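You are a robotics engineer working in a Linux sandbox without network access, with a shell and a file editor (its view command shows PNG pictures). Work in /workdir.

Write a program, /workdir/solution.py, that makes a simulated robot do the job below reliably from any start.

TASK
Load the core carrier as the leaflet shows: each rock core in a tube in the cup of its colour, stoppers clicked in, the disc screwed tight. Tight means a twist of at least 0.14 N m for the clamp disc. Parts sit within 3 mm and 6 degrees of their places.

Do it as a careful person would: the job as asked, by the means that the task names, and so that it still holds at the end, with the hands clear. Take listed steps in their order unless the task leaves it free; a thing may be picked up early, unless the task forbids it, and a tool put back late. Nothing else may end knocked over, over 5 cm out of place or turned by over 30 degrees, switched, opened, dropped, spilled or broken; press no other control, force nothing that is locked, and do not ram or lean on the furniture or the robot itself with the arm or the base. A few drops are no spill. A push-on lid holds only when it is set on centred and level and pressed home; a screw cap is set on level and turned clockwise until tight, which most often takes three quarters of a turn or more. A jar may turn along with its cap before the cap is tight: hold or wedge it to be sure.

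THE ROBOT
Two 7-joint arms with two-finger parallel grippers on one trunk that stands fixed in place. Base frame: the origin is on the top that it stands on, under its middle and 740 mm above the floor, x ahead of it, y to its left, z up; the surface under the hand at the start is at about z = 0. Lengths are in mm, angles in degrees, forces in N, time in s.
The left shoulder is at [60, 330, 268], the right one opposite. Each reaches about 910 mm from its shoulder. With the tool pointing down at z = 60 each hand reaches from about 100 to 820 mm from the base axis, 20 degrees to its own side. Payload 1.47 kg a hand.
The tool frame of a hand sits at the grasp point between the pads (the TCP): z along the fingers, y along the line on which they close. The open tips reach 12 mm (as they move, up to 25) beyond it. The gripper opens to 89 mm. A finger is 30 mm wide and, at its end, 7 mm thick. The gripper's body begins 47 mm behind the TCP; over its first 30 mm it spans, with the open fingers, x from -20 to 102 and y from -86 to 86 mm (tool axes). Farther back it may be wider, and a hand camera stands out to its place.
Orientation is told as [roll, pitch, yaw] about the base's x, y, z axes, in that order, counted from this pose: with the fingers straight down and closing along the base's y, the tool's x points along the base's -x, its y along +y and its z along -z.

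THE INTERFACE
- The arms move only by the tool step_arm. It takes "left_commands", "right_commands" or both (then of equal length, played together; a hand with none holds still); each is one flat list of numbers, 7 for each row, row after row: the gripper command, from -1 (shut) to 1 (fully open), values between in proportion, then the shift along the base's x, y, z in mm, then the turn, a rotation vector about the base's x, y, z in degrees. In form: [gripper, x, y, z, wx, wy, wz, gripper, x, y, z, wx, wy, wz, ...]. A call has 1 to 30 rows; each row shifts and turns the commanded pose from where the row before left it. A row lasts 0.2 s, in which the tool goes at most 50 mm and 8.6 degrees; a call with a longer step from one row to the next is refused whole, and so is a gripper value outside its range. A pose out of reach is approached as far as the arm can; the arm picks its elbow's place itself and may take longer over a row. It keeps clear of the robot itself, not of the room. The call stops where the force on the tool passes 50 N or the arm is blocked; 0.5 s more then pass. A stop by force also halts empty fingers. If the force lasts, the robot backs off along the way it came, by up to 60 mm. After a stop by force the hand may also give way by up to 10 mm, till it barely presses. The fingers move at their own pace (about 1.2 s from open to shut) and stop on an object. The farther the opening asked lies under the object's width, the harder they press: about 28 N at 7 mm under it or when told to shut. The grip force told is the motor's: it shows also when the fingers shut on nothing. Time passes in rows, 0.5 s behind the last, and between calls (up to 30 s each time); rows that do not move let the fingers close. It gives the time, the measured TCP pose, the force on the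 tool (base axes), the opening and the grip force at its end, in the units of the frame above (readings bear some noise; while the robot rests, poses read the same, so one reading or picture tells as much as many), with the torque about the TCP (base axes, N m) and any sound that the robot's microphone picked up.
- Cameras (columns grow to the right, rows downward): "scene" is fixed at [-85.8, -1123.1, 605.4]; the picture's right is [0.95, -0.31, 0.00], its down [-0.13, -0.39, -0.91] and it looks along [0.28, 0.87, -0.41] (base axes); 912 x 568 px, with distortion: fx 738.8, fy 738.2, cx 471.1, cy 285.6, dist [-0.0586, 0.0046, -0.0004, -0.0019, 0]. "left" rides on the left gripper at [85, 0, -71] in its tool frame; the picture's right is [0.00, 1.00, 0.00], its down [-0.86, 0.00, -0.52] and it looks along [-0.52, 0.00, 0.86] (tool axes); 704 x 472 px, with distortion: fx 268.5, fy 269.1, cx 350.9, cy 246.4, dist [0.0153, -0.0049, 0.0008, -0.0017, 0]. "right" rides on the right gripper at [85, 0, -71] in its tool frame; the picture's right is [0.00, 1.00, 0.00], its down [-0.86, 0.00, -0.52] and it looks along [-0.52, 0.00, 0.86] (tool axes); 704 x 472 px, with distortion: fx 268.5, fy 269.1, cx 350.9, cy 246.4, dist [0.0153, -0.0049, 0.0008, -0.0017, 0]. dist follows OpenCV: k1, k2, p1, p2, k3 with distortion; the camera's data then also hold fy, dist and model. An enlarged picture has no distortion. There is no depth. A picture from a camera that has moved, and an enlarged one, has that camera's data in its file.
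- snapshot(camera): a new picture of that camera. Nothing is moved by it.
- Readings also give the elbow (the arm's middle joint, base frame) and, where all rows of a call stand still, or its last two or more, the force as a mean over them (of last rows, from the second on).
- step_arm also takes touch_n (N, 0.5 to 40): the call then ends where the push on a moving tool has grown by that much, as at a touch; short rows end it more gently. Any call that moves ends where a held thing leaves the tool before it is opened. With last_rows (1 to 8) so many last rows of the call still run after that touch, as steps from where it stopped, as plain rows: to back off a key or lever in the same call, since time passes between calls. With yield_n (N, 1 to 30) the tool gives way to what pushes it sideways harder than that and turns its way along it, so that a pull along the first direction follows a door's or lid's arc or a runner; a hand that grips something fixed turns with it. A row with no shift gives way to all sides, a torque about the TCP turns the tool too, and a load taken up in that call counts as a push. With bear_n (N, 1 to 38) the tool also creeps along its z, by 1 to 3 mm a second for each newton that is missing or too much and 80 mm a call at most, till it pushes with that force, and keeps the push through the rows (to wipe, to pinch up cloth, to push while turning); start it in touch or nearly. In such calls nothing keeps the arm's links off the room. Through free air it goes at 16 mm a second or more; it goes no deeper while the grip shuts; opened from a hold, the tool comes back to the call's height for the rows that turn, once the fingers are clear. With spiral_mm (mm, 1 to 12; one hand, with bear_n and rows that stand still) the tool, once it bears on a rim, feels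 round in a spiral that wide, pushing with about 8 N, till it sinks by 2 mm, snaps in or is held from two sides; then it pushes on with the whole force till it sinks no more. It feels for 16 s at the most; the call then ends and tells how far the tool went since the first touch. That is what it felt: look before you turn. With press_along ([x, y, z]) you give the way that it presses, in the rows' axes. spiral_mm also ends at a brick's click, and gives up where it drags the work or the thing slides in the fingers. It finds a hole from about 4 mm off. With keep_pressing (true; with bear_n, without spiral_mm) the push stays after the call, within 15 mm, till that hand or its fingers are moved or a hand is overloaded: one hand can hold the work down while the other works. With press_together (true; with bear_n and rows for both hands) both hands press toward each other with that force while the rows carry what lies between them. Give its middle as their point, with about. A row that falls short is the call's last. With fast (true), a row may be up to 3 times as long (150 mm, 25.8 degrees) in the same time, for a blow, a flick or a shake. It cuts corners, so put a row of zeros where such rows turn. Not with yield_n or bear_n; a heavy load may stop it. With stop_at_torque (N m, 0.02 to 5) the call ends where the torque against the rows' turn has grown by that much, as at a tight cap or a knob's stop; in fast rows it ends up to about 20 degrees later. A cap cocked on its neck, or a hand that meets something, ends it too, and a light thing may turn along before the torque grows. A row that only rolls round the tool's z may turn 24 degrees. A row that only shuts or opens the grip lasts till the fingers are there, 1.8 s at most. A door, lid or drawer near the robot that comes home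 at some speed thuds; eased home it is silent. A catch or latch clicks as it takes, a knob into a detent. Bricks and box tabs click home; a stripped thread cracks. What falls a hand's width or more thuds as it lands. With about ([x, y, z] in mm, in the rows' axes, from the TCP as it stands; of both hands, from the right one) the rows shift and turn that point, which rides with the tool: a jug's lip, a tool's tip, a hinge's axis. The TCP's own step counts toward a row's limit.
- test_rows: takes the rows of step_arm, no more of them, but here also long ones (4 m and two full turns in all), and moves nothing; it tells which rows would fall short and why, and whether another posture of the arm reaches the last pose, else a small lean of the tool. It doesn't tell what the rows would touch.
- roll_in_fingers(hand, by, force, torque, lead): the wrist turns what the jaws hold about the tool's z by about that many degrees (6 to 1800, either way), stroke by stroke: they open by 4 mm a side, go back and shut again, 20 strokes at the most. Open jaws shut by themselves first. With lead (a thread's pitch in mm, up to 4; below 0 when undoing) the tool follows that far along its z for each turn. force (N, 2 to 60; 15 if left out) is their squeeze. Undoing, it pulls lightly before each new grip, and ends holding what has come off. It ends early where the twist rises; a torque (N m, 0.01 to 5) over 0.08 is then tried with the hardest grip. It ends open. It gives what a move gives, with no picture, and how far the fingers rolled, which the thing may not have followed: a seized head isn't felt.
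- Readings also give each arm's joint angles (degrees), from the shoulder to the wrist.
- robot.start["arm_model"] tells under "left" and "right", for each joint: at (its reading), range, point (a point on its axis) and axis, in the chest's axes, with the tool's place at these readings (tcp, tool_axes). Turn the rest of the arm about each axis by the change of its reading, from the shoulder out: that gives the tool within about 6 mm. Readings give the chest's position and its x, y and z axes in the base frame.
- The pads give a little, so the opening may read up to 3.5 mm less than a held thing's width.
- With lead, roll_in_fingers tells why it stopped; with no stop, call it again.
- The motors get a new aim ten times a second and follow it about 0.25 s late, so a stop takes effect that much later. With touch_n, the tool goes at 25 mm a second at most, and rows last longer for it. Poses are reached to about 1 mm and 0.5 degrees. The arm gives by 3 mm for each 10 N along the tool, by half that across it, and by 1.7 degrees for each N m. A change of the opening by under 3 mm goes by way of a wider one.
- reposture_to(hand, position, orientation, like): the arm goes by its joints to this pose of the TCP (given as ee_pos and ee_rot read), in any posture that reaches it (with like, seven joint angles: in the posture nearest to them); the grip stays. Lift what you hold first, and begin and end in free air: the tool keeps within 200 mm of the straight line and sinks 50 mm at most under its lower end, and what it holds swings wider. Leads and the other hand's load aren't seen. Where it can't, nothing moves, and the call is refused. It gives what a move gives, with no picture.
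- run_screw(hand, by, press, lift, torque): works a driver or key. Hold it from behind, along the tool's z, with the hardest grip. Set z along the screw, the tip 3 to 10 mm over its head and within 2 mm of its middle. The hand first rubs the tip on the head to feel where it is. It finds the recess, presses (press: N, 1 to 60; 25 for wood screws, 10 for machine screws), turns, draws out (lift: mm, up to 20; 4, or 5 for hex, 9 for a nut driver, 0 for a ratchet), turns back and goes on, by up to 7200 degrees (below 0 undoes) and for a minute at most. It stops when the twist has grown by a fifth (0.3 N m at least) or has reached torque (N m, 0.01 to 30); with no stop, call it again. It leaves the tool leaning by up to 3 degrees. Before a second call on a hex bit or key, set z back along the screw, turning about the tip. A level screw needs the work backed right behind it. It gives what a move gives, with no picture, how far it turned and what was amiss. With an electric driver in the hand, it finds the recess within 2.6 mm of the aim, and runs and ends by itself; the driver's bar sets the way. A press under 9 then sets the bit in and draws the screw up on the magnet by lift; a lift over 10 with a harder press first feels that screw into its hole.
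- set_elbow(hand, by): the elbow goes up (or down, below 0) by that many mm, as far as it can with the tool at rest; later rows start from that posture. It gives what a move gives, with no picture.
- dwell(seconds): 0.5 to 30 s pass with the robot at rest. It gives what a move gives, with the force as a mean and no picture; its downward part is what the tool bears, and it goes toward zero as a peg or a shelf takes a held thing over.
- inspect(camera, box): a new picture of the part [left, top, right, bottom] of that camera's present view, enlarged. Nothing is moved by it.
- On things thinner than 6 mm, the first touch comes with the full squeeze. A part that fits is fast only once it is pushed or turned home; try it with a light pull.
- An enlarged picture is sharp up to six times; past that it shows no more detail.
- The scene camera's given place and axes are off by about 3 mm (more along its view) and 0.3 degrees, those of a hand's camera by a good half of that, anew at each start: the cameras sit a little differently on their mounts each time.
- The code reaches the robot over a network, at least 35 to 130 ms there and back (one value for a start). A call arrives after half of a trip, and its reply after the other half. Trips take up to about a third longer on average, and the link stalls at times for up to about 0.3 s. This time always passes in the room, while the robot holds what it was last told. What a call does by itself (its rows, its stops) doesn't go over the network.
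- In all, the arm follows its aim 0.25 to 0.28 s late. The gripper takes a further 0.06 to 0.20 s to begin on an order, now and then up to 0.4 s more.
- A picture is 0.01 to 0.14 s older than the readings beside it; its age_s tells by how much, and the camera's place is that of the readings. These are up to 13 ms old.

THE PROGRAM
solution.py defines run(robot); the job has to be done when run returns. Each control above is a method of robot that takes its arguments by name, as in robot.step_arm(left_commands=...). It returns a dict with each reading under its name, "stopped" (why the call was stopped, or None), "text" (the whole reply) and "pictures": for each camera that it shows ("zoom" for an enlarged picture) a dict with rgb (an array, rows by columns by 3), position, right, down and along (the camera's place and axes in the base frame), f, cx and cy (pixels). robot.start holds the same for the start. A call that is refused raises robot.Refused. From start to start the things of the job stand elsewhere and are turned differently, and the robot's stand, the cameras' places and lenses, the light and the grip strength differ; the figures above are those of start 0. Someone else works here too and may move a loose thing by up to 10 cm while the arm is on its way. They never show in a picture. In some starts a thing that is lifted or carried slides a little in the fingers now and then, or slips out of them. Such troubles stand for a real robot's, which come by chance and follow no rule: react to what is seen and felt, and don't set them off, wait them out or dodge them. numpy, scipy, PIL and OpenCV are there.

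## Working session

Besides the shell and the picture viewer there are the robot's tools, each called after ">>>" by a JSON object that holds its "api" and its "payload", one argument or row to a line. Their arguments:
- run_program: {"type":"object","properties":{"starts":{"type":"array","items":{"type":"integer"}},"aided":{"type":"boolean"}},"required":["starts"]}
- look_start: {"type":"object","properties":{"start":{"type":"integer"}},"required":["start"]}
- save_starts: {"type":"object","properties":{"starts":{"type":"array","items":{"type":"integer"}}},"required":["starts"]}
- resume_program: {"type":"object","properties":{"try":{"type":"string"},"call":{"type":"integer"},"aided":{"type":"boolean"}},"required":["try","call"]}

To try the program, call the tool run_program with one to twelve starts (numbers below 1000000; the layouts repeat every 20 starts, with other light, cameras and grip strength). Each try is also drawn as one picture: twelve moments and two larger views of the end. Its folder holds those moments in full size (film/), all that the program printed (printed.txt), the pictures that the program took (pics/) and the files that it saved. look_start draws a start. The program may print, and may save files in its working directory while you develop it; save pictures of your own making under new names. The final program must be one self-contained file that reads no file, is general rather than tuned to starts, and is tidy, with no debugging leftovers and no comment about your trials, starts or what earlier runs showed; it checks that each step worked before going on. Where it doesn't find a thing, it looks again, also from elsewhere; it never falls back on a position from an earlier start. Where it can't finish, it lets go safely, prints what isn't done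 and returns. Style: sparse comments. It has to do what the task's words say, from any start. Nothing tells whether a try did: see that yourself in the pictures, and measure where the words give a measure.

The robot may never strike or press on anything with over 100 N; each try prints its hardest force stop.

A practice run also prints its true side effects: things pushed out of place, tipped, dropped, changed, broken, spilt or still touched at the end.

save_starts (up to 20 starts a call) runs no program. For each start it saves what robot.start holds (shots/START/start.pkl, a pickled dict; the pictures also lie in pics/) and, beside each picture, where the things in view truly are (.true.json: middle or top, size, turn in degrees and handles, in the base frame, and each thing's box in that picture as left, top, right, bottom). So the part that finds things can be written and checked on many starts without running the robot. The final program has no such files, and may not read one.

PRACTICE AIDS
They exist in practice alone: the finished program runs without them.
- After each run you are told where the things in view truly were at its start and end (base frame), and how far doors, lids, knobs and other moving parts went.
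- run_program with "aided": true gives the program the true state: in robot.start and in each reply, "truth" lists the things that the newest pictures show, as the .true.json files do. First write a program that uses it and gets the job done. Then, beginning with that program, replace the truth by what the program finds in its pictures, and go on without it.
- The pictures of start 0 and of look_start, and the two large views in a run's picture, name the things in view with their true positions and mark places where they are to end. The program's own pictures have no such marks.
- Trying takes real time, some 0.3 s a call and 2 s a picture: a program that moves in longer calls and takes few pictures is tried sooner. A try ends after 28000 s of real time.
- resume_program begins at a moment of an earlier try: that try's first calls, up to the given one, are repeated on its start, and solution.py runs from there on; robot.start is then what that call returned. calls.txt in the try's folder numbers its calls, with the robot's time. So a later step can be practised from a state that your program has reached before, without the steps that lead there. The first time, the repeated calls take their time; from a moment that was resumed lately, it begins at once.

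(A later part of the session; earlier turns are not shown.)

```bash
cd /workdir && cat src/e_view.py src/f_find.py
```

```text
# ---------------------------------------------------------------- pictures

# Log ratios red/green and blue/green, counted from those of the table top.
TINTS = [("table", 0, 0), ("table", -0.1, 0.08), ("grey", 0.17, -0.14), ("grey", 0.31, -0.22),
         ("green", 0, -0.52), ("green", -0.15, -0.5), ("red", 0.85, -0.38), ("red", 1.05, -0.42),
         ("stopper", 0.68, -0.62), ("stopper", 0.82, -0.85), ("stopper", 0.87, -1.1),
         ("disc", 0.33, -0.8), ("disc", 0.48, -1.15)]
LABELS = ["unseen", "table", "grey", "black", "green", "red", "stopper", "disc", "other"]


def label_of(kind):
    return LABELS.index("grey" if kind in ("tube", "white") else kind)


def sample(image, uv, mode=cv2.INTER_LINEAR):
    flat = uv.reshape(-1, uv.shape[-2], 2).astype(np.float32)
    out = cv2.remap(image, flat, None, mode, borderMode=cv2.BORDER_CONSTANT)
    return out.reshape(uv.shape[:-1] + image.shape[2:])


class View:
    """A picture of a hand's camera; mount is the camera's offset from its given place."""

    def __init__(self, picture, hand_pos, hand_R, opening, mount=np.zeros(3), table=None):
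        self.picture, self.hand_pos, self.hand_R, self.opening = picture, hand_pos, hand_R, opening
        self.rgb = np.asarray(picture["rgb"], np.float32)
        self.size = np.array(self.rgb.shape[1::-1])
        self.axes = Rotation.from_matrix([picture[k] for k in ("right", "down", "along")]).as_matrix()
        self.remount(mount)
        self.focal = np.array([picture["f"], picture.get("fy", picture["f"])])
        self.dist = np.asarray(picture.get("dist", np.zeros(5)), float)
        self.fingers = self.finger_mask()
        self.labels, self.light, self.table = self.colours(table)
        self.tensors, self.unknown = {}, np.ones(self.size[::-1], np.float32)

    def remount(self, mount):
        self.eye = np.asarray(self.picture["position"], float) + self.hand_R @ mount

    def project(self, points):
        q = (points - self.eye) @ self.axes.T
        x, y = (q[..., i] / q[..., 2].clip(1) for i in (0, 1))
        k1, k2, p1, p2, k3 = self.dist
        rr = (x * x + y * y).clip(0, 3.5)
        k = 1 + rr * (k1 + rr * (k2 + rr * k3))
        xy = (x * y).clip(-2, 2)
        uv = np.stack([x * k + 2 * p1 * xy + p2 * (rr + 2 * (x * x).clip(0, 3.5)),
                       y * k + 2 * p2 * xy + p1 * (rr + 2 * (y * y).clip(0, 3.5))], -1)
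        return (uv * self.focal + [self.picture["cx"], self.picture["cy"]]).clip(-9000, 9000)

    def scale(self, p):
        """Pixels to a mm at p."""
        return self.focal[0] / max((p - self.eye) @ self.axes[2], 1)

    def finger_mask(self):
        mask = np.zeros(self.size[::-1], np.uint8)
        tip, half = tip_reach(self.opening), self.opening / 2
        boxes = [(17, half - 1, half + 9, tip - 50, tip + 1.5), (12, half, half + 17, tip - 50, tip - 6),
                 (16, half - 5, half + 22, -70, tip - 33), (20, 0, 90, -70, -44)]
        for x, y0, y1, z0, z1 in boxes:
            for s in (-1, 1):
                corners = np.array([(i, s * j, k) for i in (-x, x) for j in (y0, y1) for k in (z0, z1)])
                uv = self.project(corners @ self.hand_R.T + self.hand_pos)
                cv2.fillConvexPoly(mask, cv2.convexHull(uv.round().astype(np.int32)), 1)
        return mask

    def colours(self, table):
        log = np.log(cv2.GaussianBlur(self.rgb, (0, 0), 0.7) + 4)
        tint = np.dstack([log[..., 0] - log[..., 1], log[..., 2] - log[..., 1], log.mean(2)])
        blue = (tint[..., 1] - tint[..., 0] > 0.33) & (log[..., 2] > 4.2) & (self.fingers == 0)
        if table is None or blue.mean() > 0.15:
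            table = np.median(tint[blue] if blue.any() else tint.reshape(-1, 3), axis=0)
        tint -= table
        far = np.stack([np.hypot(tint[..., 0] - a, tint[..., 1] - b) for _, a, b in TINTS])
        labels = np.array([LABELS.index(t[0]) for t in TINTS], np.uint8)[far.argmin(0)]
        labels[far.min(0) > 0.3] = LABELS.index("other")
        dark = ((labels == LABELS.index("grey")) & (tint[..., 2] < -0.47)) | \
               ((labels == LABELS.index("table")) & (tint[..., 2] < -1.15))
        labels[dark] = LABELS.index("black")
        labels[self.fingers > 0] = 0
        return labels, np.ascontiguousarray(tint[..., 2]), table

    def labels_at(self, points):
        return sample(self.labels, self.project(points), cv2.INTER_NEAREST)

    def without(self, bodies):
        """The same view with these bodies blanked out."""
        view = copy.copy(self)
        view.labels = self.labels.copy()
        for body in bodies:
            points = body.edges(self.eye, 6)[0]
            points = points[unit(points - self.eye) @ self.axes[2] > 0.4]
            if len(points) > 2:
                hull = cv2.convexHull(self.project(points).round().astype(np.int32))
                cv2.fillConvexPoly(view.labels, hull, 0)
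                cv2.polylines(view.labels, [hull], True, 0, int(2 + 3 * min(self.scale(body.origin), 6)))
        return view

    def without_edges(self, bodies):
        """The same view, blind to the edges of these bodies."""
        view = copy.copy(self)
        view.tensors, view.unknown = {}, self.unknown.copy()
        for body in bodies:
            outline = Outline(self, [body], bodies)
            for u, v in self.project(outline.points):
                cv2.circle(view.unknown, (round(u), round(v)), max(2, round(0.8 * outline.scale)), 0.25, -1)
        return view

    def tensor(self, blur):
        """For each pixel the edge's strength against its surroundings, at twice its angle."""
        blur = max(0.7, round(blur * 4) / 4)
        if blur not in self.tensors:
            image = cv2.GaussianBlur(np.log(self.rgb + 25), (0, 0), blur)
            gx, gy = (cv2.Sobel(image, cv2.CV_32F, *d, scale=blur / 8) for d in ((1, 0), (0, 1)))
            xx, yy, xy = (gx * gx).sum(2), (gy * gy).sum(2), (gx * gy).sum(2)
            level = 0.6 * (xx + yy) + cv2.GaussianBlur(xx + yy, (0, 0), 2.5 * blur + 1) + 0.012 ** 2
            self.tensors[blur] = np.dstack([xx - yy, 2 * xy]) * (self.unknown / level)[..., None]
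        return self.tensors[blur]


class Outline:
    """The edges of some bodies that a view should show, to be laid over its picture."""

    def __init__(self, view, bodies, blockers=()):
        self.view = view
        self.scale = view.scale(bodies[0].middle)
        parts = [body.edges(view.eye, np.clip(2.5 / self.scale, 1.2, 3.5)) for body in bodies]
        points, tangents = (np.vstack(x) for x in zip(*parts))
        shown = np.ones(len(points), bool)
        for body in (*bodies, *blockers):
            shown &= ~body.hides(points, view.eye)
        whole = shown.sum()
        uv = view.project(points)
        shown &= ((uv > 3) & (uv < view.size - 4)).all(1)
        between = np.abs((points - view.hand_pos) @ view.hand_R[:, 1]) < view.opening / 2 - 0.5
        shown &= between | (sample(view.fingers, uv, cv2.INTER_NEAREST) == 0)
        self.points, self.seen = points[shown], shown.sum() / max(whole, 1)
        u, v = unit(view.project(self.points + 0.1 * tangents[shown]) - uv[shown]).T
        self.normals = np.c_[v * v - u * u, -2 * u * v]

    def match(self, points, blur):
        """How well the picture's edges fit these points, about 0 to 1; blur is in mm."""
        if len(self.points) < 12:
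            return np.zeros(points.shape[:-2])
        edges = sample(self.view.tensor(blur * self.scale), self.view.project(points))
        return (edges * self.normals).sum(-1).mean(-1)

    def match_all(self, middle, places, coarse=1.2):
        """The match, roughly, with the middle of the bodies at each of these picture places."""
        shrink = min(1, 1 / (coarse * self.scale))
        edges = cv2.resize(self.view.tensor(0.8 * self.scale), None, fx=shrink, fy=shrink, interpolation=cv2.INTER_AREA)
        offsets = ((self.view.project(self.points) - self.view.project(middle)) * shrink).round().astype(int)
        half = np.abs(offsets).max(initial=1)
        kernel = np.zeros((2 * half + 1, 2 * half + 1, 2), np.float32)
        np.add.at(kernel, tuple((offsets + half).T[::-1]), self.normals / max(len(offsets), 12))
        match = sum(cv2.filter2D(edges[..., i], -1, kernel[..., i], borderType=cv2.BORDER_CONSTANT) for i in (0, 1))
        return sample(cv2.dilate(match, np.ones((2, 2))), (places + 0.5) * shrink)

    def search(self, reach, step, axes=(X, Y)):
        """The best shift within reach, and its match."""
        a = np.arange(-reach, reach + 1e-6, step)
        shifts = np.array([i * axes[0] + j * axes[1] for i in a for j in a])
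        scores = self.match(self.points + shifts[:, None], step * 0.6)
        return shifts[scores.argmax()], float(scores.max())


def climb(score, steps):
    """The changes from zero that give the best score, and that score."""
    simplex = np.vstack([np.zeros(len(steps)), np.eye(len(steps))])
    result = optimize.minimize(lambda x: -score(x * steps), simplex[0], method="Nelder-Mead",
                               options={"initial_simplex": simplex, "xatol": 0.03, "fatol": 1e-3})
    return result.x * steps, -float(result.fun)


def locate(views, body, reach=0, blockers=(), loose=False):
    """The body shifted and turned on the table to where the views show it; if loose, in any way."""
    if reach:
        body = body.placed(Outline(views[0], [body], blockers).search(reach, 0.5)[0])
    turns = body.frame[:, :2].T if loose else [Z] if abs(body.axis[2]) < 0.99 else np.zeros((0, 3))
    shifts = np.eye(3)[:2 + loose]
    moves = np.block([[shifts, 0 * shifts], [np.zeros((len(turns), 3)), 100 / body.shape.height * np.array(turns)]])
    for blur in (1.0, 0.6, 0.2)[1 - loose:]:
        outlines, middle = [Outline(view, [body], blockers) for view in views], body.middle
        outlines = [outline for outline in outlines if outline.seen > 0.4]
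        if not outlines:
            return replace(body, score=0.0)

        def score(d):
            shift, w = np.split(d @ moves, 2)
            return np.mean([o.match((o.points - middle) @ turn(w, 1).T + middle + shift, blur) for o in outlines])

        d, match = climb(score, np.full(len(moves), blur))
        shift, w = np.split(d @ moves, 2)
        body = body.turned(turn(w, 1)).placed(shift)
    return replace(body, score=match)


def locate_held(view, load):
    """The load as the view shows it in the fingers, where it may have slid or tipped."""
    p, R = view.hand_pos, view.hand_R
    pivot, down = np.array([0, 0, tip_reach(view.opening) - 6]), unit(-R[2] * [1, 0, 1])
    aside = np.linspace(-1.4, 1.4, 9)[:, None, None] * R[:, 1]

    def fit(change, blur):
        body = load.placed(-pivot).placed(pivot + change[0] * down, turn(Y, change[1]))
        outline = Outline(view, [body.placed(p, R)])
        return replace(body, score=outline.match(outline.points + aside, blur).max() - abs(change[1]) / 200)

    def refined(start):
        return fit(start + climb(lambda d: fit(start + d, 0.35).score, np.array([0.6, 1.5]))[0], 0.35)

    coarse = max(product(range(-8, 13), range(-30, 31, 3)), key=lambda change: fit(change, 0.6).score)
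    seen = max(refined(np.zeros(2)), refined(np.array(coarse, float)), key=lambda body: body.score)
    unmoved = max(fit(change, 0.35).score for change in product((-1.4, -0.7, 0, 0.7, 1.4), (-2, 0, 2)))
    dev_print("held", load.kind, unmoved, "seen", seen.middle - load.middle, seen.axis - load.axis, seen.score)  # DEV
    return seen if seen.score > max(0.33, unmoved + 0.13) else load


def fit_carrier(view, centre, yaw):
    """The carrier's middle (with its seeming height), yaw and match in one view."""
    centre = centre + Outline(view, carrier_bodies(centre, yaw)).search(8, 0.8)[0]
    for blur in (0.7, 0.35, 0.2):
        outline = Outline(view, carrier_bodies(centre, yaw))
        ray = unit(centre + 20 * Z - view.eye)

        def shift(d):
            return d[0] * X + d[1] * Y + d[2] * ray

        def score(d):
            return outline.match((outline.points - centre) @ turn(Z, d[3]).T + centre + shift(d), blur)

        d, match = climb(score, blur * np.array([1, 1, 5, 2]))
        centre, yaw = centre + shift(d), yaw + d[3]
    return centre, yaw, match * outline.seen


# ---------------------------------------------------------------- finding things

class Plan:
    """Several views laid over level planes, on a grid of the table."""
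    STEP = 2.5

    def __init__(self, views, low, high):
        self.views, self.layers = views, {}
        x, y = (np.arange(a, b, self.STEP) for a, b in zip(low, high))
        self.grid = np.dstack([*np.meshgrid(x, y, indexing="ij"), np.zeros((len(x), len(y)))])

    def layer(self, z):
        if z not in self.layers:
            self.layers[z] = np.stack([view.labels_at(self.grid + z * Z) for view in self.views])
        return self.layers[z]

    def spread(self, image, inner, outer):
        a = np.arange(-int(outer / self.STEP), int(outer / self.STEP) + 1) * self.STEP
        r = np.hypot(*np.meshgrid(a, a))
        kernel = ((r >= inner) & (r <= outer)).astype(np.float32)
        return cv2.filter2D(image.astype(np.float32), -1, kernel / kernel.sum(), borderType=cv2.BORDER_CONSTANT)

    def share(self, label, z, inner, outer):
        """The share of a ring at height z that has this label, over all views that see it."""
        layer = self.layer(z)
        seen = self.spread((layer > 0).sum(0), inner, outer)
        return self.spread((layer == label).sum(0), inner, outer) / seen.clip(0.6)

    def bare(self):
        """Where the table top itself was seen."""
        return (self.layer(0) == LABELS.index("table")).sum(0) > 0.3 * (self.layer(0) > 0).sum(0)

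    def peaks(self, image, least, apart):
        tops = (image == ndimage.maximum_filter(image, int(apart / self.STEP))) & (image > least)
        found = []
        for i, j in sorted(np.argwhere(tops), key=lambda ij: -image[tuple(ij)]):
            if all(gap(self.grid[i, j], p) > apart / 2 for p in found):
                found.append(self.grid[i, j])
        return found


def find_carrier(plan):
    rims = {colour: plan.share(label_of(colour), 26, 14.5, 19.5) for colour in CUPS}
    best = (0, None, None)
    for yaw in range(0, 360, 4):
        total = 1
        for colour, at in CUPS.items():
            offset = np.round((turn(Z, yaw) @ at)[:2] / plan.STEP).astype(int)
            total = total * np.roll(rims[colour], -offset, (0, 1))
        at = np.unravel_index(total.argmax(), total.shape)
        best = max(best, (total[at] ** 0.25, plan.grid[at], wrap(yaw)), key=lambda b: b[0])
    return best[1:] if best[0] > 0.35 else None


def find_table(plan):
    """The lines [a, b, c] that bound the table top, where a x + b y + c < 0."""
    patches, _ = ndimage.label(ndimage.binary_opening(plan.bare(), iterations=2))
    largest = patches == np.bincount(patches[patches > 0], minlength=2).argmax()
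    return ConvexHull(plan.grid[largest][:, :2]).equations


def find_leaflet(plan):
    """The middle of the leaflet's foot, a pale line 420 mm long behind bare table, and its yaw."""
    bare = plan.bare().astype(np.float32)
    pale = plan.share(LABELS.index("grey"), 0, 0, 3) * (1 - bare)
    half, best = int(210 / plan.STEP), (0, None, None)
    for yaw in np.arange(-20, 20.1, 1):
        kernel = np.zeros((2 * half + 1,) * 2, np.float32)
        dx, dy = (np.round(half * f(np.radians(yaw))).astype(int) for f in (np.sin, np.cos))
        cv2.line(kernel, (half - dy, half + dx), (half + dy, half - dx), 1.0)
        step = np.roll(pale, -2, 0) * np.roll(bare, 2, 0)
        total = cv2.filter2D(step, -1, kernel / kernel.sum(), borderType=cv2.BORDER_CONSTANT)
        total[:np.searchsorted(plan.grid[:, 0, 0], 200)] = 0
        total *= plan.spread(pale, 0, 3).clip(0.99) * np.roll(plan.spread(pale, 0, 30), -16, 0).clip(0.3, 0.5) * 2
        at = np.unravel_index(total.argmax(), total.shape)
        best = max(best, (total[at], plan.grid[at], yaw), key=lambda b: b[0])
    return best[1:] if best[0] > 0.3 else None


def label_share(view, body, label, blockers=()):
    """How much of the body's middle shows this label in the view; None if it is not in sight."""
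    shape = body.shape
    heights = {TUBE: (2, 3) if abs(body.axis[2]) > 0.9 else (8, 54), DISC: (3, 4), CORE: (4, 43), STOPPER: (10, 18)}[shape]
    r = 32 if shape is DISC else 0.55 * shape.radius
    local = np.array([r * heading(a) + z * Z for a in range(0, 360, 45) for z in np.linspace(*heights, 4)])
    points = local @ body.frame.T + body.origin
    labels = view.labels_at(points)
    for blocker in blockers:
        labels[blocker.hides(points, view.eye)] = 0
    if (labels > 0).mean() < 0.4:
        return None
    return float((labels == label).sum() / (labels > 0).sum())


def seen_empty(view, body):
    return view.scale(body.middle) > 0.5 and (label_share(view, body, LABELS.index("table")) or 0) > 0.75


def confirm(views, body, reach, blockers):
    """The body where the nearest views agree on its outline, scored by outline and colour."""
    views = [view for view in views if view.labels_at(body.spheres()[:, :3]).any()]
    views.sort(key=lambda view: np.linalg.norm(view.eye - body.middle))
    near = [b for b in blockers if gap(b.middle, body.middle) < 150]
    outlines = [o for o in (Outline(view, [body], near) for view in views[:5]) if o.seen > 0.6][:3]
    if not outlines:
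        return body
    a = np.linspace(-reach, reach, 2 * min(reach, 13) + 1)
    shifts = np.array([(i, j, 0) for i in a for j in a])
    scores = [o.match(o.points + shifts[:, None], 0.6).reshape(len(a), -1) for o in outlines]
    loose = np.sort([ndimage.maximum_filter(s, 3).ravel() for s in scores], axis=0)[-2:].mean(0)
    best = (loose + np.mean(scores, axis=0).ravel()).argmax()
    body = body.placed(shifts[best])
    shares = sorted(label_share(o.view, body, label_of(body.kind), near) or 0 for o in outlines)
    body.score = float(loose[best] * min(1, np.mean(shares[-2:]) / 0.6))
    body.detail = outlines[0].view.focal[0] / np.linalg.norm(outlines[0].view.eye - body.middle)
    return body


def credible(body):
    return body.score > (0.38 if body.shape is TUBE else 0.5)


def find_parts(plan, allowed, blockers):
    """All parts that stand upright at allowed places."""
    bare, found = plan.bare(), []
    for kind, shape in SHAPES.items():
        label = label_of(kind)
        if shape is TUBE:
            colour = (plan.share(label, 4, 0, 11) + plan.share(label, 56, 10.5, 14.5)) / 2 + 0.1
        elif shape is DISC:
            colour = plan.share(label, 4, 26, 44)
        else:
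            heights = (4, 18, 43) if shape is CORE else (12, 18)
            colour = np.mean([plan.share(label, z, 0, shape.radius) for z in heights], axis=0)
        colour *= plan.spread(bare, shape.radius + 5, shape.radius + 12) > 0.2
        for p in [p for p in plan.peaks(colour, 0.35, 25) if allowed(p)][:25]:
            found.append(confirm(plan.views, resting(kind, p), 7, blockers))
    return separate(filter(credible, found), lambda b: b.score)


def identify(views, kind, p, blockers, reach=6):
    """A part near p, in those of its resting poses which the views may show; the best first."""
    shape, found = SHAPES[kind], []
    for elevation in RESTS[shape]:
        azimuths = [0] if abs(elevation) == 90 else range(0, 180 if shape is CORE else 360, 10)
        tried = [confirm(views, resting(kind, p, elevation, a), reach, blockers) for a in azimuths]
        best = max(tried, key=lambda b: b.score)
        found += [best] + sorted((b for b in tried if b.axis @ best.axis < 0.5), key=lambda b: b.score)[-1:]
    turned = [confirm(views, b.turned(turn(Z, a)), 2, blockers) for b in found if abs(b.axis[2]) < 0.99 for a in (-3, 3)]
    return distinct(found + turned)


def distinct(bodies):
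    """The best of each group of bodies in much the same pose; the best first."""
    kept = []
    for body in sorted(bodies, key=lambda b: -b.score):
        if all(body.axis @ b.axis < 0.95 or np.linalg.norm(body.middle - b.middle) > 8 for b in kept):
            kept.append(body)
    return kept


def lookalikes(kind):
    return [other for other in SHAPES if label_of(other) == label_of(kind)]


def recognise(views, body, blockers, reach):
    """The part on the table that near views show best at about this body's place."""
    guesses = [b for kind in lookalikes(body.kind) for b in identify(views, kind, body.middle, blockers, reach)[:4]]
    found = [locate(views, b, 0, blockers) for b in guesses if b.score > 0.15]
    dev_print("recognise", body.kind, body.middle, [(b.kind, round(b.tilt), round(b.score, 2)) for b in found])  # DEV
    return max(found, key=lambda b: b.score, default=replace(body, score=0.0))


def scrutinise(views, body, known):
    """The same for views from several sides, which also tell a part that leans or lies on others."""
    blind = [view.without_edges(known) for view in views]
    flat = weighed(blind, recognise(blind, body, known, 12), known)
    if len(views) < 2:
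        return flat
    best = max((weighed(blind, locate(blind, b, 0, known, True), known) for b in (flat, body)), key=lambda b: b.score)
    if best.score < 0.45:
        best = max(best, find_astray(views, body, 24, [body.middle[2]], known), key=lambda b: b.score)
    dev_print("free", best.tilt, best.middle, best.score)  # DEV
    alike = best.axis @ flat.axis > 0.998 and np.linalg.norm(best.middle - flat.middle) < 2.5
    return flat if flat.score > 0 and (alike or flat.score > best.score - 0.03) else best


def weighed(views, body, known):
    """The body with its score cut if its colour is wrong, and to nothing if it could not rest so."""
    shares = [label_share(view, body, label_of(body.kind), known) for view in views]
    colour = max([share for share in shares if share is not None and body.shape is not TUBE], default=1)
    return replace(body, score=body.score * min(1, 0.4 + colour) * can_rest(body, known))


def convincing(body):
    return body.score > (0.28 if body.studied else 0.36)


def find_astray(views, part, reach, heights, known):
    """The best fit of a part in any pose round its place, e.g. leaning on others."""
    shape, found = part.shape, []
    views = [view.without_edges(known) for view in views]
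    a = np.arange(-reach, reach + 1, 2.0)
    axes = [turn(Z, azimuth) @ turn(Y, tilt) @ Z for tilt in range(0, 91 if shape is CORE else 181, 15)
            for azimuth in np.linspace(0, 360, round(24 * np.sin(np.radians(tilt))) or 1, endpoint=False)]
    for z in heights:
        middle = at_height(part.middle, z)
        grid = middle + np.stack(np.meshgrid(a, a, np.arange(-12, 13, 3.0)), -1).reshape(len(a), -1, 3)
        places = [view.project(grid) for view in views]
        for axis in axes:
            body = replace(part, origin=middle - axis * shape.height / 2, axis=axis)
            match = np.mean([Outline(view, [body]).match_all(middle, uv) for view, uv in zip(views, places)], axis=0)
            body = replace(body.placed(grid.reshape(-1, 3)[match.argmax()] - middle), score=match.max())
            found.append(body)
    found = islice((body for body in distinct(found) if can_rest(body, known, 6)), 14)
    found = [weighed(views, locate(views, body, 0, known, True), known) for body in found]
    dev_print("astray", part.kind, [(b.middle.round().tolist(), round(b.tilt), round(b.score, 2)) for b in distinct(found)[:5]])  # DEV
    return max(found, key=lambda b: b.score, default=replace(part, score=0.0))


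def find_fallen(plan, kind, allowed, blockers):
    """What may be a part of this kind in any resting pose, at the patches of its colour in the plan."""
    shape = SHAPES[kind]
    patches = (plan.share(label_of(kind), 4 if shape is DISC else shape.radius, 0, 3) > 0.6) & allowed(plan.grid)
    spots = plan.peaks(plan.spread(patches, 0, 1.3 * shape.radius) + plan.spread(patches, 0, 30), 0.3, 40)
    found = [identify(plan.views, kind, p, blockers, 5 + shape.height // 4)[0] for p in spots[:8]]
    dev_print("fallen", kind, [(b.middle.round().tolist(), round(b.tilt), round(b.score, 2)) for b in found])  # DEV
    return [body for body in separate(found, lambda b: b.score) if body.score > 0.2][:4]


def separate(bodies, merit):
    """Of bodies that overlap, the best."""
    kept = []
    for body in sorted(bodies, key=merit, reverse=True):
        if all(gap(body.middle, b.middle) > 0.85 * (body.shape.radius + b.shape.radius) for b in kept):
            kept.append(body)
    return kept
```

```bash
cd /workdir && cat src/g_room.py src/h_plan.py src/z_dev.py
```

```text
# ---------------------------------------------------------------- the room

FIELD = (-90, -660), (660, 660)
SEAT_HEIGHTS = {TUBE: 6, CORE: 10, STOPPER: 57, DISC: 76}
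MOUTHS = {TUBE: 26, CORE: 64, STOPPER: 64, DISC: 95}  # the height of what a part goes into or onto


class Room:
    """What is known of the table and of all that is on it."""

    def __init__(self, arms):
        self.arms = arms
        self.centre, self.yaw = None, 0.0
        self.leaflet = self.table = None
        self.parts = []
        self.filled = dict.fromkeys(CUPS, 0)
        self.clamped = False

    def seat(self, kind, colour=None):
        """A part at its place in the carrier."""
        at = self.centre + (turn(Z, self.yaw) @ CUPS[colour] if colour else 0)
        return Body(SHAPES[kind], at_height(at, SEAT_HEIGHTS[SHAPES[kind]]), kind=kind)

    def contents(self):
        bodies = [self.seat(kind, colour) for colour, count in self.filled.items()
                  for kind in ("tube", colour, "stopper")[:count]]
        return bodies + [self.seat("disc")] * self.clamped

    def fill(self, colour, part):
        if colour is None:
            self.clamped = True
        else:
            self.filled[colour] += 1 + bool(part.core)

    def open_seats(self, kind):
        """The colours of the cups that this kind of part would go to next."""
        if kind == "disc":
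            return [None] * (min(self.filled.values()) == 3)
        return [colour for colour, count in self.filled.items() if ("tube", colour, "stopper", "")[count] == kind]

    def strays(self):
        """The parts that lie loose on the carrier."""
        return [part for part in self.parts if self.plate.distance(part.middle) < 0]

    def in_hand(self):
        return [arm.load.placed(arm.pos, arm.R) for arm in self.arms if arm.load]

    def carrier(self):
        return carrier_bodies(self.centre, self.yaw) + self.contents()

    @property
    def plate(self):
        return Plate(self.centre, self.yaw)

    def from_leaflet(self, points):
        """Distance to the leaflet, which leans back from its foot, and to the wall behind it."""
        if self.leaflet is None:
            return np.full(len(points), np.inf)
        foot, yaw = self.leaflet
        u, v, z = ((points - foot) @ turn(Z, yaw)).T
        return np.minimum(np.max([np.abs(v) - 213, (0.51 * z - u) / 1.12 - 3, z - 268], axis=0), 180 - u)

    def free(self, points, margin=0):
        """Whether points lie on the open table top, so far from all fixed things."""
        flat = np.reshape(points, (-1, 3)) * [1, 1, 0]
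        stand = np.array(STAND)
        space = np.min([-(flat[:, :2] @ self.table[:, :2].T + self.table[:, 2]).max(1) - 4, self.from_leaflet(flat),
                        self.plate.distance(flat) + 4,
                        (np.linalg.norm(flat[:, None, :2] - stand[:, :2], axis=2) - stand[:, 2]).min(1)], axis=0)
        return (space > 4 + margin).reshape(np.shape(points)[:-1])

    def posts(self, without=None):
        """All upright obstacles but the given body and what it goes into."""
        bodies = [b for b in self.parts if without is None or gap(b.middle, without.middle) > 8]
        bodies += [b for b in self.carrier() if without is None or gap(b.middle, without.middle) > 3]
        return np.array(STAND + [post for body in bodies for post in body.posts()])

    def clearance(self, spheres, posts):
        points, r = spheres[:, :3], spheres[:, 3]
        floor = np.where(self.plate.distance(points) < r + 1, Plate.TOP, 0)
        below = (points[:, 2] - r - floor) * np.where(r < 6, 6, 1)  # fingertips may come nearer to it than the rest
        return min(clear_of_posts(spheres, posts), clear_of_spheres(spheres, MAST), below.min(),
                   (self.from_leaflet(points) - r).min())

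    def missing(self, kind):
        """How many parts of this kind are not accounted for."""
        total = 4 if kind in ("tube", "stopper") else 1
        return total - sum(kind in (body.kind, body.core) for body in self.parts + self.contents() + self.in_hand())

    def lost(self):
        return sum(max(0, self.missing(kind)) for kind in SHAPES)

    def around(self, body):
        """The things that may hide this one."""
        carrier = [*self.carrier(), self.plate] if gap(self.centre, body.middle) < 200 else []
        return carrier + [b for b in self.parts if b is not body and 15 < gap(b.middle, body.middle) < 120]

    def update(self, views, low=FIELD[0], high=FIELD[1]):
        """Takes over the upright parts that the views show, and drops those whose place is seen empty."""
        found = find_parts(Plan(views, low, high), self.free, self.carrier())
        kept = [old for old in self.parts if not any(seen_empty(view, old) for view in views)]
        self.parts = separate(found + kept, lambda b: 99 if b.studied else b.score * b.detail)

    def suspects(self, views):
        """What the views show that may be a missing part."""
        known = [b for b in self.parts if b.studied or b.score > 0.5] + self.carrier() + [self.plate] + stand_bodies()
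        plan = Plan([view.without(known) for view in views], *FIELD)
        found = [b for kind in SHAPES if self.missing(kind) > 0 for b in find_fallen(plan, kind, self.free, self.carrier())]
        return [body for body in found if self.free(body.middle)]

    def near(self, body, within):
        """The known part that is nearest to this body and looks like it."""
        parts = [b for b in self.parts if b.kind in lookalikes(body.kind) and gap(b.middle, body.middle) < within]
        return min(parts, key=lambda b: gap(b.middle, body.middle), default=None)

    def exchange(self, old, new):
        self.parts = separate([b for b in self.parts if b is not old] + [new] * bool(new), lambda b: b is new)


# ---------------------------------------------------------------- planning

# Width between the pads, and the height up an upright part that the fingertips come down to.
GRIPS = {TUBE: (28, 36), CORE: (20, 32), STOPPER: (29, 9), DISC: (32, 7)}


def endwise(load):
    return abs(load.axis[1]) > 0.7


def span(load):
    return load.shape.height if endwise(load) else GRIPS[load.shape][0]


def held_by_top(part, slant, low):
    """The part in the tool frame, with the tool at this angle to its axis and the fingertips so low on it."""
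    sin, cos = np.sin(np.radians(slant)), np.cos(np.radians(slant))
    axis = np.array([sin, 0, -cos])
    low += (15 - 14 * abs(sin)) * abs(sin) * (part.shape is DISC)
    return replace(part, origin=np.array([-14 * sin, 0, tip_reach(GRIPS[part.shape][0])]) - low * axis, axis=axis)


def on_pads(lean, space, opening):
    """Where a part's axis meets the pads of a tool that leans so, if their lower corner goes by space under it."""
    sin, cos = abs(np.sin(np.radians(lean))), np.cos(np.radians(lean))
    out = np.clip(15 - (space - 5.5 * cos) / (sin + 1e-6), 0, 10)
    deep = min(12, (space - (15 - out) * sin) / cos)
    return np.array([-np.sign(lean) * out, 0, tip_reach(opening) - deep]) if deep > 2.4 else None


def held_across(part, slant, along, space):
    """A fallen part in the tool frame, taken so far along it."""
    axis = turn(Y, -slant) @ -Z
    at = on_pads(slant - np.sign(slant) * part.tilt, space, GRIPS[part.shape][0])
    return None if at is None else replace(part, origin=at - along * axis, axis=axis)


def held_by_ends(part, axis, lean, out):
    at = on_pads(lean, part.shape.radius - 2.4, part.shape.height) + out * X
    return replace(part, origin=at - axis * part.shape.height / 2, axis=axis, lean=lean)


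def grips(part):
    """Ways to hold a part, each with its cost."""
    shape, ways = part.shape, []
    if part.tilt < 55:
        ways += [(held_by_top(part, a, GRIPS[shape][1]), abs(a) / 3) for a in (0, 15, -15, 30, -30, 42, -42)]
        ways.append((held_by_top(part, 0, shape.height - 5), 25))
        ways += [(load.placed(out * X), cost + 30) for load, cost in ways[:5] + ways[-1:] for out in (8, -8)]
    if part.upright or shape is DISC:
        return ways
    for a in (15, 25, 35, 40, 45, 50, 55, 70, 90, 110, 125, 132, 140, 160, 180):
        if not -10 < part.tilt - a < 56:
            continue
        # Up to 55 degrees the part can be stood up; one that is upside down is first laid on its side.
        cost = abs(a - part.tilt / 2) / 4 if a < 56 else abs(a - 128) / 4 if a < 146 and part.tilt > 135 else 30
        alongs = {TUBE: (34, 48, 14), CORE: (26, 37, 12), STOPPER: (13 + 2 * part.axis[2],)}[shape]
        for (i, along), shallow, sign in product(enumerate(alongs), (0, 1), (1, -1)):
            space = shape.radius - 7.3 if shallow else (part.origin + along * part.axis)[2] - 2.2
            ways.append((held_across(part, sign * a, along, space), cost + 8 * i + 10 * shallow))
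    if abs(part.tilt - 90) < 25:
        for (lean, out), sign, axis in product(((0, 0), (0, 9), (20, 0), (35, 0), (45, 0), (55, 0)), (1, -1), (Y, -Y)):
            ways.append((held_by_ends(part, axis, sign * lean, sign * out), 48 + out + lean / 4))
    return [(load, cost) for load, cost in ways if load]


def yaws_for(load, body, first=0):
    """The tool's yaws at which it may hold the body so."""
    if abs(body.axis[2]) > 0.9:
        return first + np.arange(0, 360, 15)
    return bearing(body.axis) + np.array([-90 * load.axis[1]] if endwise(load) else [0, 180])


def pose_for(load, body, yaw):
    """The tool pose with this yaw that lays the load over the body."""
    def frame(axis, side):
        side = unit(side - side @ axis * axis)
        return np.column_stack([np.cross(side, axis), side, axis])

    side = X if endwise(load) else Y
    R = frame(body.axis, tool(yaw) @ side) @ frame(load.axis, side).T @ turn(Y, load.lean * endwise(load))
    return body.origin - R @ load.origin, R


def raised(pose, z):
    return at_height(pose[0], z), pose[1]


@dataclass
class Stop:
    """A pose that a hand comes down to, with its fingers' opening and the part that they work on."""
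    pose: tuple
    opening: float
    body: Body = None
    merit: float = 0.0
    colour: str = None


class Planner:
    def __init__(self, rig, room):
        self.rig, self.room = rig, room

    def stops(self, arm, load, body, opening):
        """The ways to have the load at the body's place with room for the hand, best first."""
        posts, hand, stops = self.room.posts(body), hand_spheres(opening), []
        other = column(self.rig.other(arm).shoulder)
        for yaw in yaws_for(load, body, self.room.yaw):
            p, R = pose = pose_for(load, body, yaw)
            twist, wrist = abs(arm.twist(p, R)), gap(p - 300 * R[:, 2], arm.shoulder)
            if R[2, 2] > -0.55 or twist > 168 or not 195 < wrist < 720:
                continue
            spheres = moved(hand, p, R)
            room = min(self.room.clearance(spheres, posts), clear_of_spheres(spheres[:17] + [0, 0, 100, 0], other))
            if room > 1.5:
                merit = min(room, 9) - max(0, twist - 110) / 15 - max(0, 270 - wrist) / 8 - max(0, wrist - 500) / 40
                stops.append(Stop(pose, opening, body, merit - twist / 200))
        return sorted(stops, key=lambda stop: -stop.merit)

    def roomy(self, arm, stop):
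        """Whether the whole arm has ample room at this stop."""
        q = arm.upright_posture(*stop.pose) if stop.merit > 5 else None
        return q is not None and self.room.clearance(arm.link_spheres(q)[1:], self.room.posts()) > 30

    def walk(self, arm, q, poses, spheres, posts, margin):
        """The joint angles after these poses, or None if the arm would not pass freely."""
        other = self.rig.other(arm)
        others = np.vstack([other.link_spheres(other.joints), moved(hand_spheres(89), other.pos, other.R)[:17]])
        for p, R in poses:
            q = arm.solve(q, p, R, 5)
            if q is None:
                return None
            hand, links = moved(spheres, p, R), arm.link_spheres(q)
            if (self.room.clearance(hand, posts) < margin or self.room.clearance(links[1:], posts) < min(margin, 8)
                    or clear_of_spheres(np.vstack([hand, links]), others) < min(margin, 8)):
                return None
        return q

    def sweeps_free(self, arm, q0, q1):
        """Whether the arm passes well clear of all things when its joints go straight from q0 to q1."""
        posts, hand = self.room.posts(), hand_spheres(89)
        return all(self.room.clearance(np.vstack([moved(hand, *arm.forward(q)[:2]), arm.link_spheres(q)[1:]]), posts) > 25
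                   for q in np.linspace(q0, q1, 12))

    def routes(self, arm, q, start, stop, load=None):
        """Yields ways up from start, across and down to the stop, each with its last joint angles."""
        posts, hand = self.room.posts(), hand_spheres(stop.opening)
        laden = hand if load is None else np.vstack([hand, load.spheres()])

        def outward(pose):
            p, R = pose
            return at_height(arm.shoulder + max(340, gap(p, arm.shoulder)) * heading(arm.azimuth(p)), p[2]), R

        def lifted(pose, height):
            below = moved(laden, *pose)
            return pose[0] + max(0, height - (below[:, 2] - below[:, 3]).min()) * Z, pose[1]

        for height, detour, curved in ((72, 0, 0), (88, 0, 0), (112, 0, 0), (112, 0, 1), (112, 1, 1), (200, 0, 1),
                                       (200, 1, 1)):
            first, last = lifted(start, height), lifted(stop.pose, height)
            corners = [first, outward(first), outward(last), last] if detour else [first, last]
            up, down = line(start, first), line(last, stop.pose, 20)
            across = [pose for a, b in zip(corners, corners[1:]) for pose in swing(arm, a, b, curved)]
            end = q
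            for leg in ((up, hand, posts, -np.inf), (across, laden, posts, 8),
                        (down, hand, self.room.posts(stop.body), 1)):
                if end is not None:
                    end = self.walk(arm, end, *leg)
            if end is not None:
                yield [up, across, down], end

    def route(self, arm, stops, tries=12):
        """The first of these stops that the hand can get to, and the poses that lead over it."""
        ways = ((stop, legs) for stop in stops if arm.upright_posture(*stop.pose) is not None
                for legs, _ in self.routes(arm, arm.joints, (arm.pos, arm.R), stop, arm.load))
        return next(((stop, up + across) for stop, (up, across, down) in islice(ways, tries)
                     if arm.in_reach([up, across, down])), None)

    def round_trip(self, arm, stop, load, onward):
        """The poses that lead over a stop, provided that the hand gets on from there with the load."""
        if arm.upright_posture(*stop.pose) is None:
            return None
        for legs, q in islice(self.routes(arm, arm.joints, (arm.pos, arm.R), stop), 3):
            if arm.in_reach(legs):
                ways = (way for goal in onward for way, _ in islice(self.routes(arm, q, stop.pose, goal, load), 3))
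                return legs[0] + legs[1] if any(arm.in_reach(legs + way) for way in islice(ways, 4)) else None
        return None


# DEV
import json as _json, time as _time
np.set_printoptions(precision=2, suppress=True, linewidth=200)
_KIND={'core tube':'tube','tube stopper':'stopper','clamp disc':'disc','red rock core':'red','green rock core':'green','black rock core':'black','white rock core':'white'}
DROP=(0,0,0,0); DROP_AT=(10,100); SEED=1; ABORT=3
_LOG={'views':[], 'truth':[], 'n':0}
_T=open('trace.txt','w')
def _fmt(a): return ' '.join('%.2f'%x if isinstance(x,(float,np.floating)) else str(x) for x in a)
def dev_print(*a): _T.write('#%d '%_LOG['n']+_fmt(a)+'\n'); _T.flush()
_print=print
def print(*a): _print('#%d'%_LOG['n'],*a); dev_print(*a)
def dev_call(rig,name,k,r):
    _LOG['n']+=1
    if r.get('truth'): _LOG['truth']=r['truth']
    side=k.get('hand') or k.get('camera') or ('left' if 'left_commands' in k else 'right')
    extra=[l for l in r['text'].split('\n') if not l.startswith(('left','right','chest','time_s','stopped'))]
    if name=='test_rows':
        if 'fall short' in r['text']: dev_print('  test',side,r['text'][r['text'].find('('):][:90])
    elif name not in('snapshot','inspect'):
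        opts={a:b for a,b in k.items() if 'commands' not in a and a not in('like','position','orientation')}
        g=lambda n:np.array(r[side+'_'+n])
        dev_print('    .',name[:6],side[0],len(k.get(side+'_commands',[]))//7,opts or '',r['time_s'],g('ee_pos'),g('ee_rot'),'F',g('ft_force'),g('opening'),g('joint angles').round().astype(int),r['stopped'] or '',extra or '')
def dev_view(arm,v):
    _LOG['views'].append(dict(n=_LOG['n'],side=arm.side,p=list(arm.pos),R=arm.R.tolist(),opening=arm.opening,mount=list(arm.mount),table=None if arm.table_tint is None else [float(x) for x in arm.table_tint],truth=_LOG['truth'],
        load=None if arm.load is None else [arm.load.kind,list(arm.load.origin),list(arm.load.axis)]))
    _json.dump(_LOG['views'],open('views.json','w'))
def _true(p):
    T=[t for t in _LOG['truth'] if t['name'] in _KIND]
    return min(T,key=lambda t:np.linalg.norm(t['centre']-p)) if T else None
def dev_parts(job):
    r=job.room; dev_print('room',r.centre,r.yaw,r.leaflet)
    for b in r.parts:
        if not b.upright: dev_print('FALLEN',b.kind,b.middle,b.axis,round(b.score,2))
    for b in r.parts: dev_print('  part',b.kind,b.origin,b.axis if not b.upright else '',b.score,b.detail)
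    kinds=sorted(b.kind for b in r.parts)
    if len(kinds)+sum(r.filled.values())!=13: dev_print('PARTS',{k:r.missing(k) for k in SHAPES if r.missing(k)})
def dev_part(tag,job,arm,b):
    t=_true(b.middle); dev_print(tag,b.kind,b.origin,b.score,*((_KIND[t['name']],'err',(b.middle-t['centre'])@arm.R) if t else ()))
def dev_held(tag,arm):
    arm.look(arm.pos+arm.R@arm.load.middle,130 if arm.load.shape is DISC else 90)
def dev_seated(job,seat,found):
    t=_true(seat.middle)
    dev_print('seated',seat.kind,found.score,*((t['name'],t['centre']-seat.middle,t.get('tilt')) if t else ()))
def dev_study(job,b):
    if not convincing(b): return dev_print('STUDY nothing',b.score)
    t=_true(b.middle); print('STUDY',b.kind,b.middle.round(),'tilt',round(b.tilt),round(b.score,2),*((_KIND[t['name']],'err',(b.middle-t['centre']).round(1),t['tilt']) if t else ()))
def dev_carrier(job,views):
    r=job.room; _LOG['views'][-1]['search']=dict(k=len(views),centre=list(r.centre),yaw=r.yaw,filled=dict(r.filled),missing=[k for k in SHAPES if r.missing(k)>0],parts=[(b.kind,list(b.origin),list(b.axis)) for b in r.parts])
    _json.dump(_LOG['views'],open('views.json','w')); print('CARRIER SEARCH',[k for k in SHAPES if r.missing(k)>0]); _LOG['searches']=_LOG.get('searches',0)+1
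def dev_abort(job,tries):
    _LOG['stuck']=_LOG.get('stuck',0)+1 if job.lost else 0
    return _LOG['stuck']>=ABORT
def dev_carry(job,arm,found):
    if 'rng' not in _LOG: _LOG['rng']=np.random.default_rng(int(abs(job.rig.robot.start['left_ee_pos'][0])*10)+SEED)
    rng=_LOG['rng']; stage=min(job.room.filled.values())
    if rng.random()>=DROP[stage]: return
    poses=found[1]; end=poses[-1][0]; far=rng.uniform(*DROP_AT)
    i=next(k for k,(p,R) in enumerate(poses) if gap(p,end)<=far+1e-6 and p[2]>end[2]-1)
    kind=arm.load.kind; arm.load=None
    g=(GRIPS[SHAPES[kind]][0]+8)/44.5-1
    steps=arm.steps(poses)
    arm.rig.call('step_arm',**{arm.side+'_commands':[float(v) for k,s in list(enumerate(steps))[:30] for v in (g if k>=i else -1,*s)]})
    arm.grip=g; arm.rest()
    raise Trouble(f'DEV dropped {kind} {gap(poses[i][0],end):.0f} before')
def dev_end(job):
    print('END',job.room.filled,job.room.clamped,job.rig.state['time_s'],'cpu',round(_time.process_time()))
```

```bash
cd /workdir && sed -n 1,290p src/i_job.py
```

```text
# ---------------------------------------------------------------- the job

# The left hand's x, y, z, yaw and lean for looking the table over; the right hand mirrors them.
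SURVEY = ((400, 350, 290, 25, 0), (370, 310, 260, 20, 35), (400, 110, 290, 0, 0), (330, 100, 260, 0, 35))
WIDER_SURVEY = ((150, 640, 230, 102, 20), (330, 520, 230, 62, 0), (400, 330, 210, 30, -10), (400, 100, 200, -10, -10))


def euler(R):
    return [float(v) for v in Rotation.from_matrix(R @ DOWN).as_euler("xyz", degrees=True)]


def lowest(pose, opening):
    spheres = moved(hand_spheres(opening), *pose)
    return (spheres[:, 2] - spheres[:, 3]).min()


def at_seat(part, seat):
    return part.tilt < 5 and gap(part.origin, seat.origin) < 3 and abs(part.origin[2] - seat.origin[2]) < 1.5


def landing(load, p, azimuth=0):
    """The load on the table, upright if its grip allows, raised as far as the hand needs."""
    body = resting(load.kind, p, 90 if load.axis[2] < -0.55 else 0 if load.axis[2] < 0.82 else -90, azimuth)
    pose = max((pose_for(load, body, yaw) for yaw in yaws_for(load, body)[:2]), key=lambda pose: -pose[1][2, 2])
    spheres = moved(hand_spheres(span(load)), *pose)
    drop = max(0, (np.where(spheres[:, 3] < 6, 0.6, 4) + spheres[:, 3] - spheres[:, 2]).max())
    return replace(body.placed(drop * Z), core=load.core), drop


class Job:
    def __init__(self, robot):
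        self.rig = Rig(robot)
        self.room = Room(self.rig.arms)
        self.planner = Planner(self.rig, self.room)
        self.active, self.ready = None, False
        self.lost = self.attempts = 0

    # ------------------------------------------------------------ moving

    def parking(self, arm):
        return at_height(arm.shoulder + 330 * heading(45 * arm.sign), 300), tool(65 * arm.sign)

    def unfold(self):
        """Brings both arms from wherever they start to their sides, elbows up."""
        for arm in sorted(self.rig.arms, key=lambda arm: -arm.sign * arm.pos[1]):
            arm.go(at_height(arm.pos, 360))
            arm.go(at_height(arm.shoulder + 330 * heading(arm.azimuth(arm.pos)), 360))
            self.straighten(arm, *raised(self.parking(arm), 360))
            arm.go(*self.parking(arm))

    def straighten(self, arm, p, R):
        self.rig.call("reposture_to", hand=arm.side, position=p.tolist(), orientation=euler(R),
                      like=arm.upright_posture(p, R).tolist())

    def travel(self, arm, stops):
        """Moves over the best of these stops that can be reached, and returns it."""
        self.use(arm)
        found = self.planner.route(arm, stops)
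        if found is None:
            raise Trouble(f"the {arm.side} hand finds no way")
        arm.follow(found[1])
        return found[0]

    def park(self, arm):
        try:
            self.travel(arm, [Stop(self.parking(arm), arm.opening)])
        except Trouble:
            arm.send(arm.steps(line((arm.pos, arm.R), raised((arm.pos, arm.R), 300))))
            if not self.planner.sweeps_free(arm, arm.joints, arm.upright_posture(*self.parking(arm))):
                raise
        self.straighten(arm, *self.parking(arm))
        self.active = None

    def use(self, arm):
        """Makes room for this arm, and brings its elbow back on top if that has wandered."""
        if self.active not in (None, arm):
            self.park(self.active)
        self.active = arm
        if abs(arm.joints[2]) < 45 or arm.load:
            return
        p, R = raised((arm.pos, arm.R), max(arm.pos[2], 230))
        upright = arm.upright_posture(p, R)
        q = self.planner.walk(arm, arm.joints, line((arm.pos, R), (p, R)), hand_spheres(89), self.room.posts(), -99)
        if upright is not None and q is not None and self.planner.sweeps_free(arm, q, upright):
            arm.go(p, R)
            self.straighten(arm, p, R)

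    # ------------------------------------------------------------ looking

    def look_over(self, poses=SURVEY):
        views = []
        for arm in sorted(self.rig.arms, key=lambda arm: arm is not self.active):
            if self.room.centre is not None:
                self.travel(arm, [Stop(raised((arm.pos, arm.R), max(arm.pos[2], 160)), arm.opening)])
            arm.set_opening(89)
            for x, y, z, yaw, lean in poses:
                pose = np.array([x, arm.sign * y, z], float), tool(arm.sign * yaw, lean)
                try:
                    if self.room.centre is None:
                        arm.follow(swing(arm, (arm.pos, arm.R), pose, True))
                    else:
                        self.travel(arm, [Stop(pose, 89)])
                except Trouble:
                    continue
                views.append((arm, arm.look()))
            if self.room.centre is None:
                arm.follow(swing(arm, (arm.pos, arm.R), self.parking(arm), True))
        return views

    def survey(self):
        room, views = self.room, []
        for poses in (SURVEY, WIDER_SURVEY):
            views += self.look_over(poses)
            plan = Plan([view for _, view in views], *FIELD)
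            carrier = find_carrier(plan)
            if carrier:
                break
        else:
            raise Trouble("the carrier is not to be seen")
        room.centre, room.yaw = carrier
        room.table, room.leaflet = find_table(plan), find_leaflet(plan)
        room.update(plan.views)
        self.calibrate()
        for arm, view in views:
            view.remount(arm.mount)
        room.parts = []
        room.update(plan.views)
        self.ready = True
        dev_parts(self)  # DEV

    def viewpoints(self, arm, at, height, twist):
        """Stops that show a point, with the wrist's twist near the given one."""
        stops = []
        for back, turned in product((0, 40, 80, -30, 130, 190), (0, 15, -15, 30, -30, 45, -45)):
            R = tool(arm.azimuth(at) + 180 + twist + turned)
            p = at_height(at, height) + back * R[:, 0]
            if abs(arm.twist(p, R)) < 165 and gap(p, arm.shoulder) > 245 and gap(p, self.rig.other(arm).shoulder) > 175:
                stops.append(Stop((p, R), 89, merit=-abs(back) - abs(turned)))
        return sorted(stops, key=lambda stop: -stop.merit)

    def views_round(self, arm, at, height, width):
        """Enlarged views of a point from three sides."""
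        views = []
        for twist in (120, 0, -120):
            try:
                arm.go(*self.travel(arm, self.viewpoints(arm, at, height, twist * arm.sign)).pose)
                if arm.opening < 80:
                    arm.set_opening(89)
            except Trouble:
                continue
            views.append(arm.look(at, width))
        return views

    def close_views(self, at, height, width):
        views = []
        for arm in sorted(self.rig.arms, key=lambda arm: abs(gap(arm.shoulder, at) - 430) - 100 * (arm is self.active)):
            if len(views) < 2:
                views += self.views_round(arm, at, height, width)
        return views

    def calibrate(self):
        """Finds the carrier's exact place and each camera's offset from views of it from all round."""
        room, rows, seen, yaws = self.room, [], [], []
        for i, arm in enumerate(self.rig.arms):
            for view in self.views_round(arm, room.centre + 15 * Z, 145, 160):
                centre, yaw, match = fit_carrier(view, room.centre, room.yaw)
                dev_print("carrier", arm.side, centre, yaw, match)  # DEV
                if match > 0.35:
                    ray = unit(centre - view.eye)
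                    weight = (np.eye(3) - 0.7 * np.outer(ray, ray)) / 0.15
                    row = np.zeros((3, 8))
                    row[:2, :2], row[:, 2 + 3 * i:5 + 3 * i] = np.eye(2), -view.hand_R
                    rows.append(weight @ row)
                    seen.append(weight @ centre)
                    yaws.append(yaw)
        if len(rows) < 2:
            raise Trouble("the carrier could not be seen from near")
        x = np.linalg.lstsq(np.vstack([*rows, np.eye(8)[2:] / 2.5]), np.r_[np.concatenate(seen), np.zeros(6)])[0]
        room.centre, room.yaw = at_height(x, 0), float(np.mean(yaws))
        self.rig.arms[0].mount, self.rig.arms[1].mount = x[2:5], x[5:]
        dev_print("calibrated", x, room.yaw, (np.vstack(rows) @ x - np.concatenate(seen)) * 0.15)  # DEV

    def study(self, part):
        """Looks at a fallen part from near, to see exactly how it lies."""
        room = self.room
        views = self.close_views(part.middle, 115 + part.middle[2] / 2, 150 if part.shape is DISC else 120)
        found = replace(scrutinise(views, part, room.around(part)), studied=True)
        room.exchange(part, found if convincing(found) else None)
        dev_study(self, found)  # DEV
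        for colour in room.open_seats(found.kind):
            if convincing(found) and at_seat(found, room.seat(found.kind, colour)):
                room.exchange(found, None)
                room.fill(colour, found)

    def search_table(self, poses):
        room = self.room
        views = [view for _, view in self.look_over(poses)]
        if poses is SURVEY:
            room.parts = [part for part in room.parts if part.studied]
        room.update(views)
        dev_parts(self)  # DEV
        for suspect in room.suspects(views):
            if room.missing(suspect.kind) > 0:
                self.study(suspect)

    def search_carrier(self):
        room = self.room
        views = self.close_views(room.centre + 35 * Z, 190, 260)
        dev_carrier(self, views)  # DEV
        for kind in [kind for kind in SHAPES if room.missing(kind) > 0 and len(views) > 1]:
            if kind in room.open_seats(kind) and self.seated(views, room.seat(kind, kind)):
                room.filled[kind] += 1
                continue
            known = [*room.carrier(), room.plate] + [b for b in room.parts if gap(b.middle, room.centre) < 150]
            suspect = find_astray(views, resting(kind, room.centre), 84, (18, 44, 70, 96), known)
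            if suspect.score > 0.17:
                self.study(suspect)

    def take_stock(self):
        """Searches for parts that have gone from their places, and studies those that have fallen."""
        room = self.room
        for part in [part for part in room.parts if not part.studied and (part.tilt > 5 or part in room.strays())]:
            self.study(part)
        if room.lost() > self.lost or not any(part.kind in self.due() for part in room.parts):
            self.search_table(SURVEY)
            if room.lost():
                self.search_carrier()
            if room.lost():
                self.search_table(WIDER_SURVEY)
        self.lost = room.lost()

    def glance(self, arm):
        """Updates the parts round the hand from one picture."""
        view = arm.look()
        self.room.update([view], arm.pos[:2] - 190, arm.pos[:2] + 190)
        return view

    # ------------------------------------------------------------ picking up

    def goal(self, load, colour):
        """Where the load is let go; a core drops the rest of its way."""
        seat = self.room.seat(load.kind, colour)
        if load.shape is CORE:
            seat = seat.placed((65 - lowest(pose_for(load, seat, 0), 20)) * Z)
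        return seat

    def deliveries(self, arm, load):
        """Stops that bring the load to a place of its own in the carrier, best first."""
        if load.axis[2] > (-0.98 if load.shape is DISC else -0.82):
            return []
        stops, width = [], span(load)
        taken = [part.core for part in self.room.parts if part.core != load.core]
        for colour in [c for c in self.room.open_seats(load.kind) if c not in taken and (load.core or c) == c]:
            goal = self.goal(load, colour)
            fits = goal.origin[2] + 5 < MOUTHS[load.shape] - 1 < lowest(pose_for(load, goal, 0), width)
            if not fits and load.shape is not DISC:
                continue
            for stop in self.planner.stops(arm, load, goal, width + 10):
                stop.colour = colour
                stops.append(stop)
        return sorted(stops, key=lambda stop: -stop.merit)

    def choose(self, parts, to_carrier):
        """The arm, the grip and the stop for taking one of these parts, and the way there; or None."""
        options, delivered = [], {}
        for arm, part in product(self.rig.arms, parts):
            for load, cost in grips(part):
                key = (arm, part.kind, part.core, *load.origin, *load.axis)
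                stops = self.planner.stops(arm, load, part, span(load) + (15 if cost < 20 else 9))[:4]
                if stops and key not in delivered:
                    delivered[key] = self.deliveries(arm, load) if to_carrier else []
                for stop in stops:
                    merit = stop.merit - cost + 2 * (arm is self.active)
                    if delivered[key]:
                        onward = sorted(delivered[key], key=lambda s: gap(s.body.middle, part.middle) / 40 - s.merit)
                        options.append((merit + onward[0].merit, arm, load, stop, onward[:6]))
                    options.append((merit - 12 - 3 * landing(load, Z)[1], arm, load, stop, None))
        options.sort(key=lambda option: -option[0])
        for merit, arm, load, stop, onward in options[:80]:
            self.use(arm)
            path = self.planner.round_trip(arm, stop, load, onward or islice(self.placings(arm, load, stop.body), 6))
            dev_print("option", arm.side, load.kind, stop.body.origin, round(merit, 1), load.axis, yaw_of(stop.pose[1]), bool(onward), bool(path))  # DEV
            if path:
                return arm, load, stop, path
        return None

    def examine(self, arm, expected):
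        """The part as the hand sees it from above, provided that it is as expected."""
```

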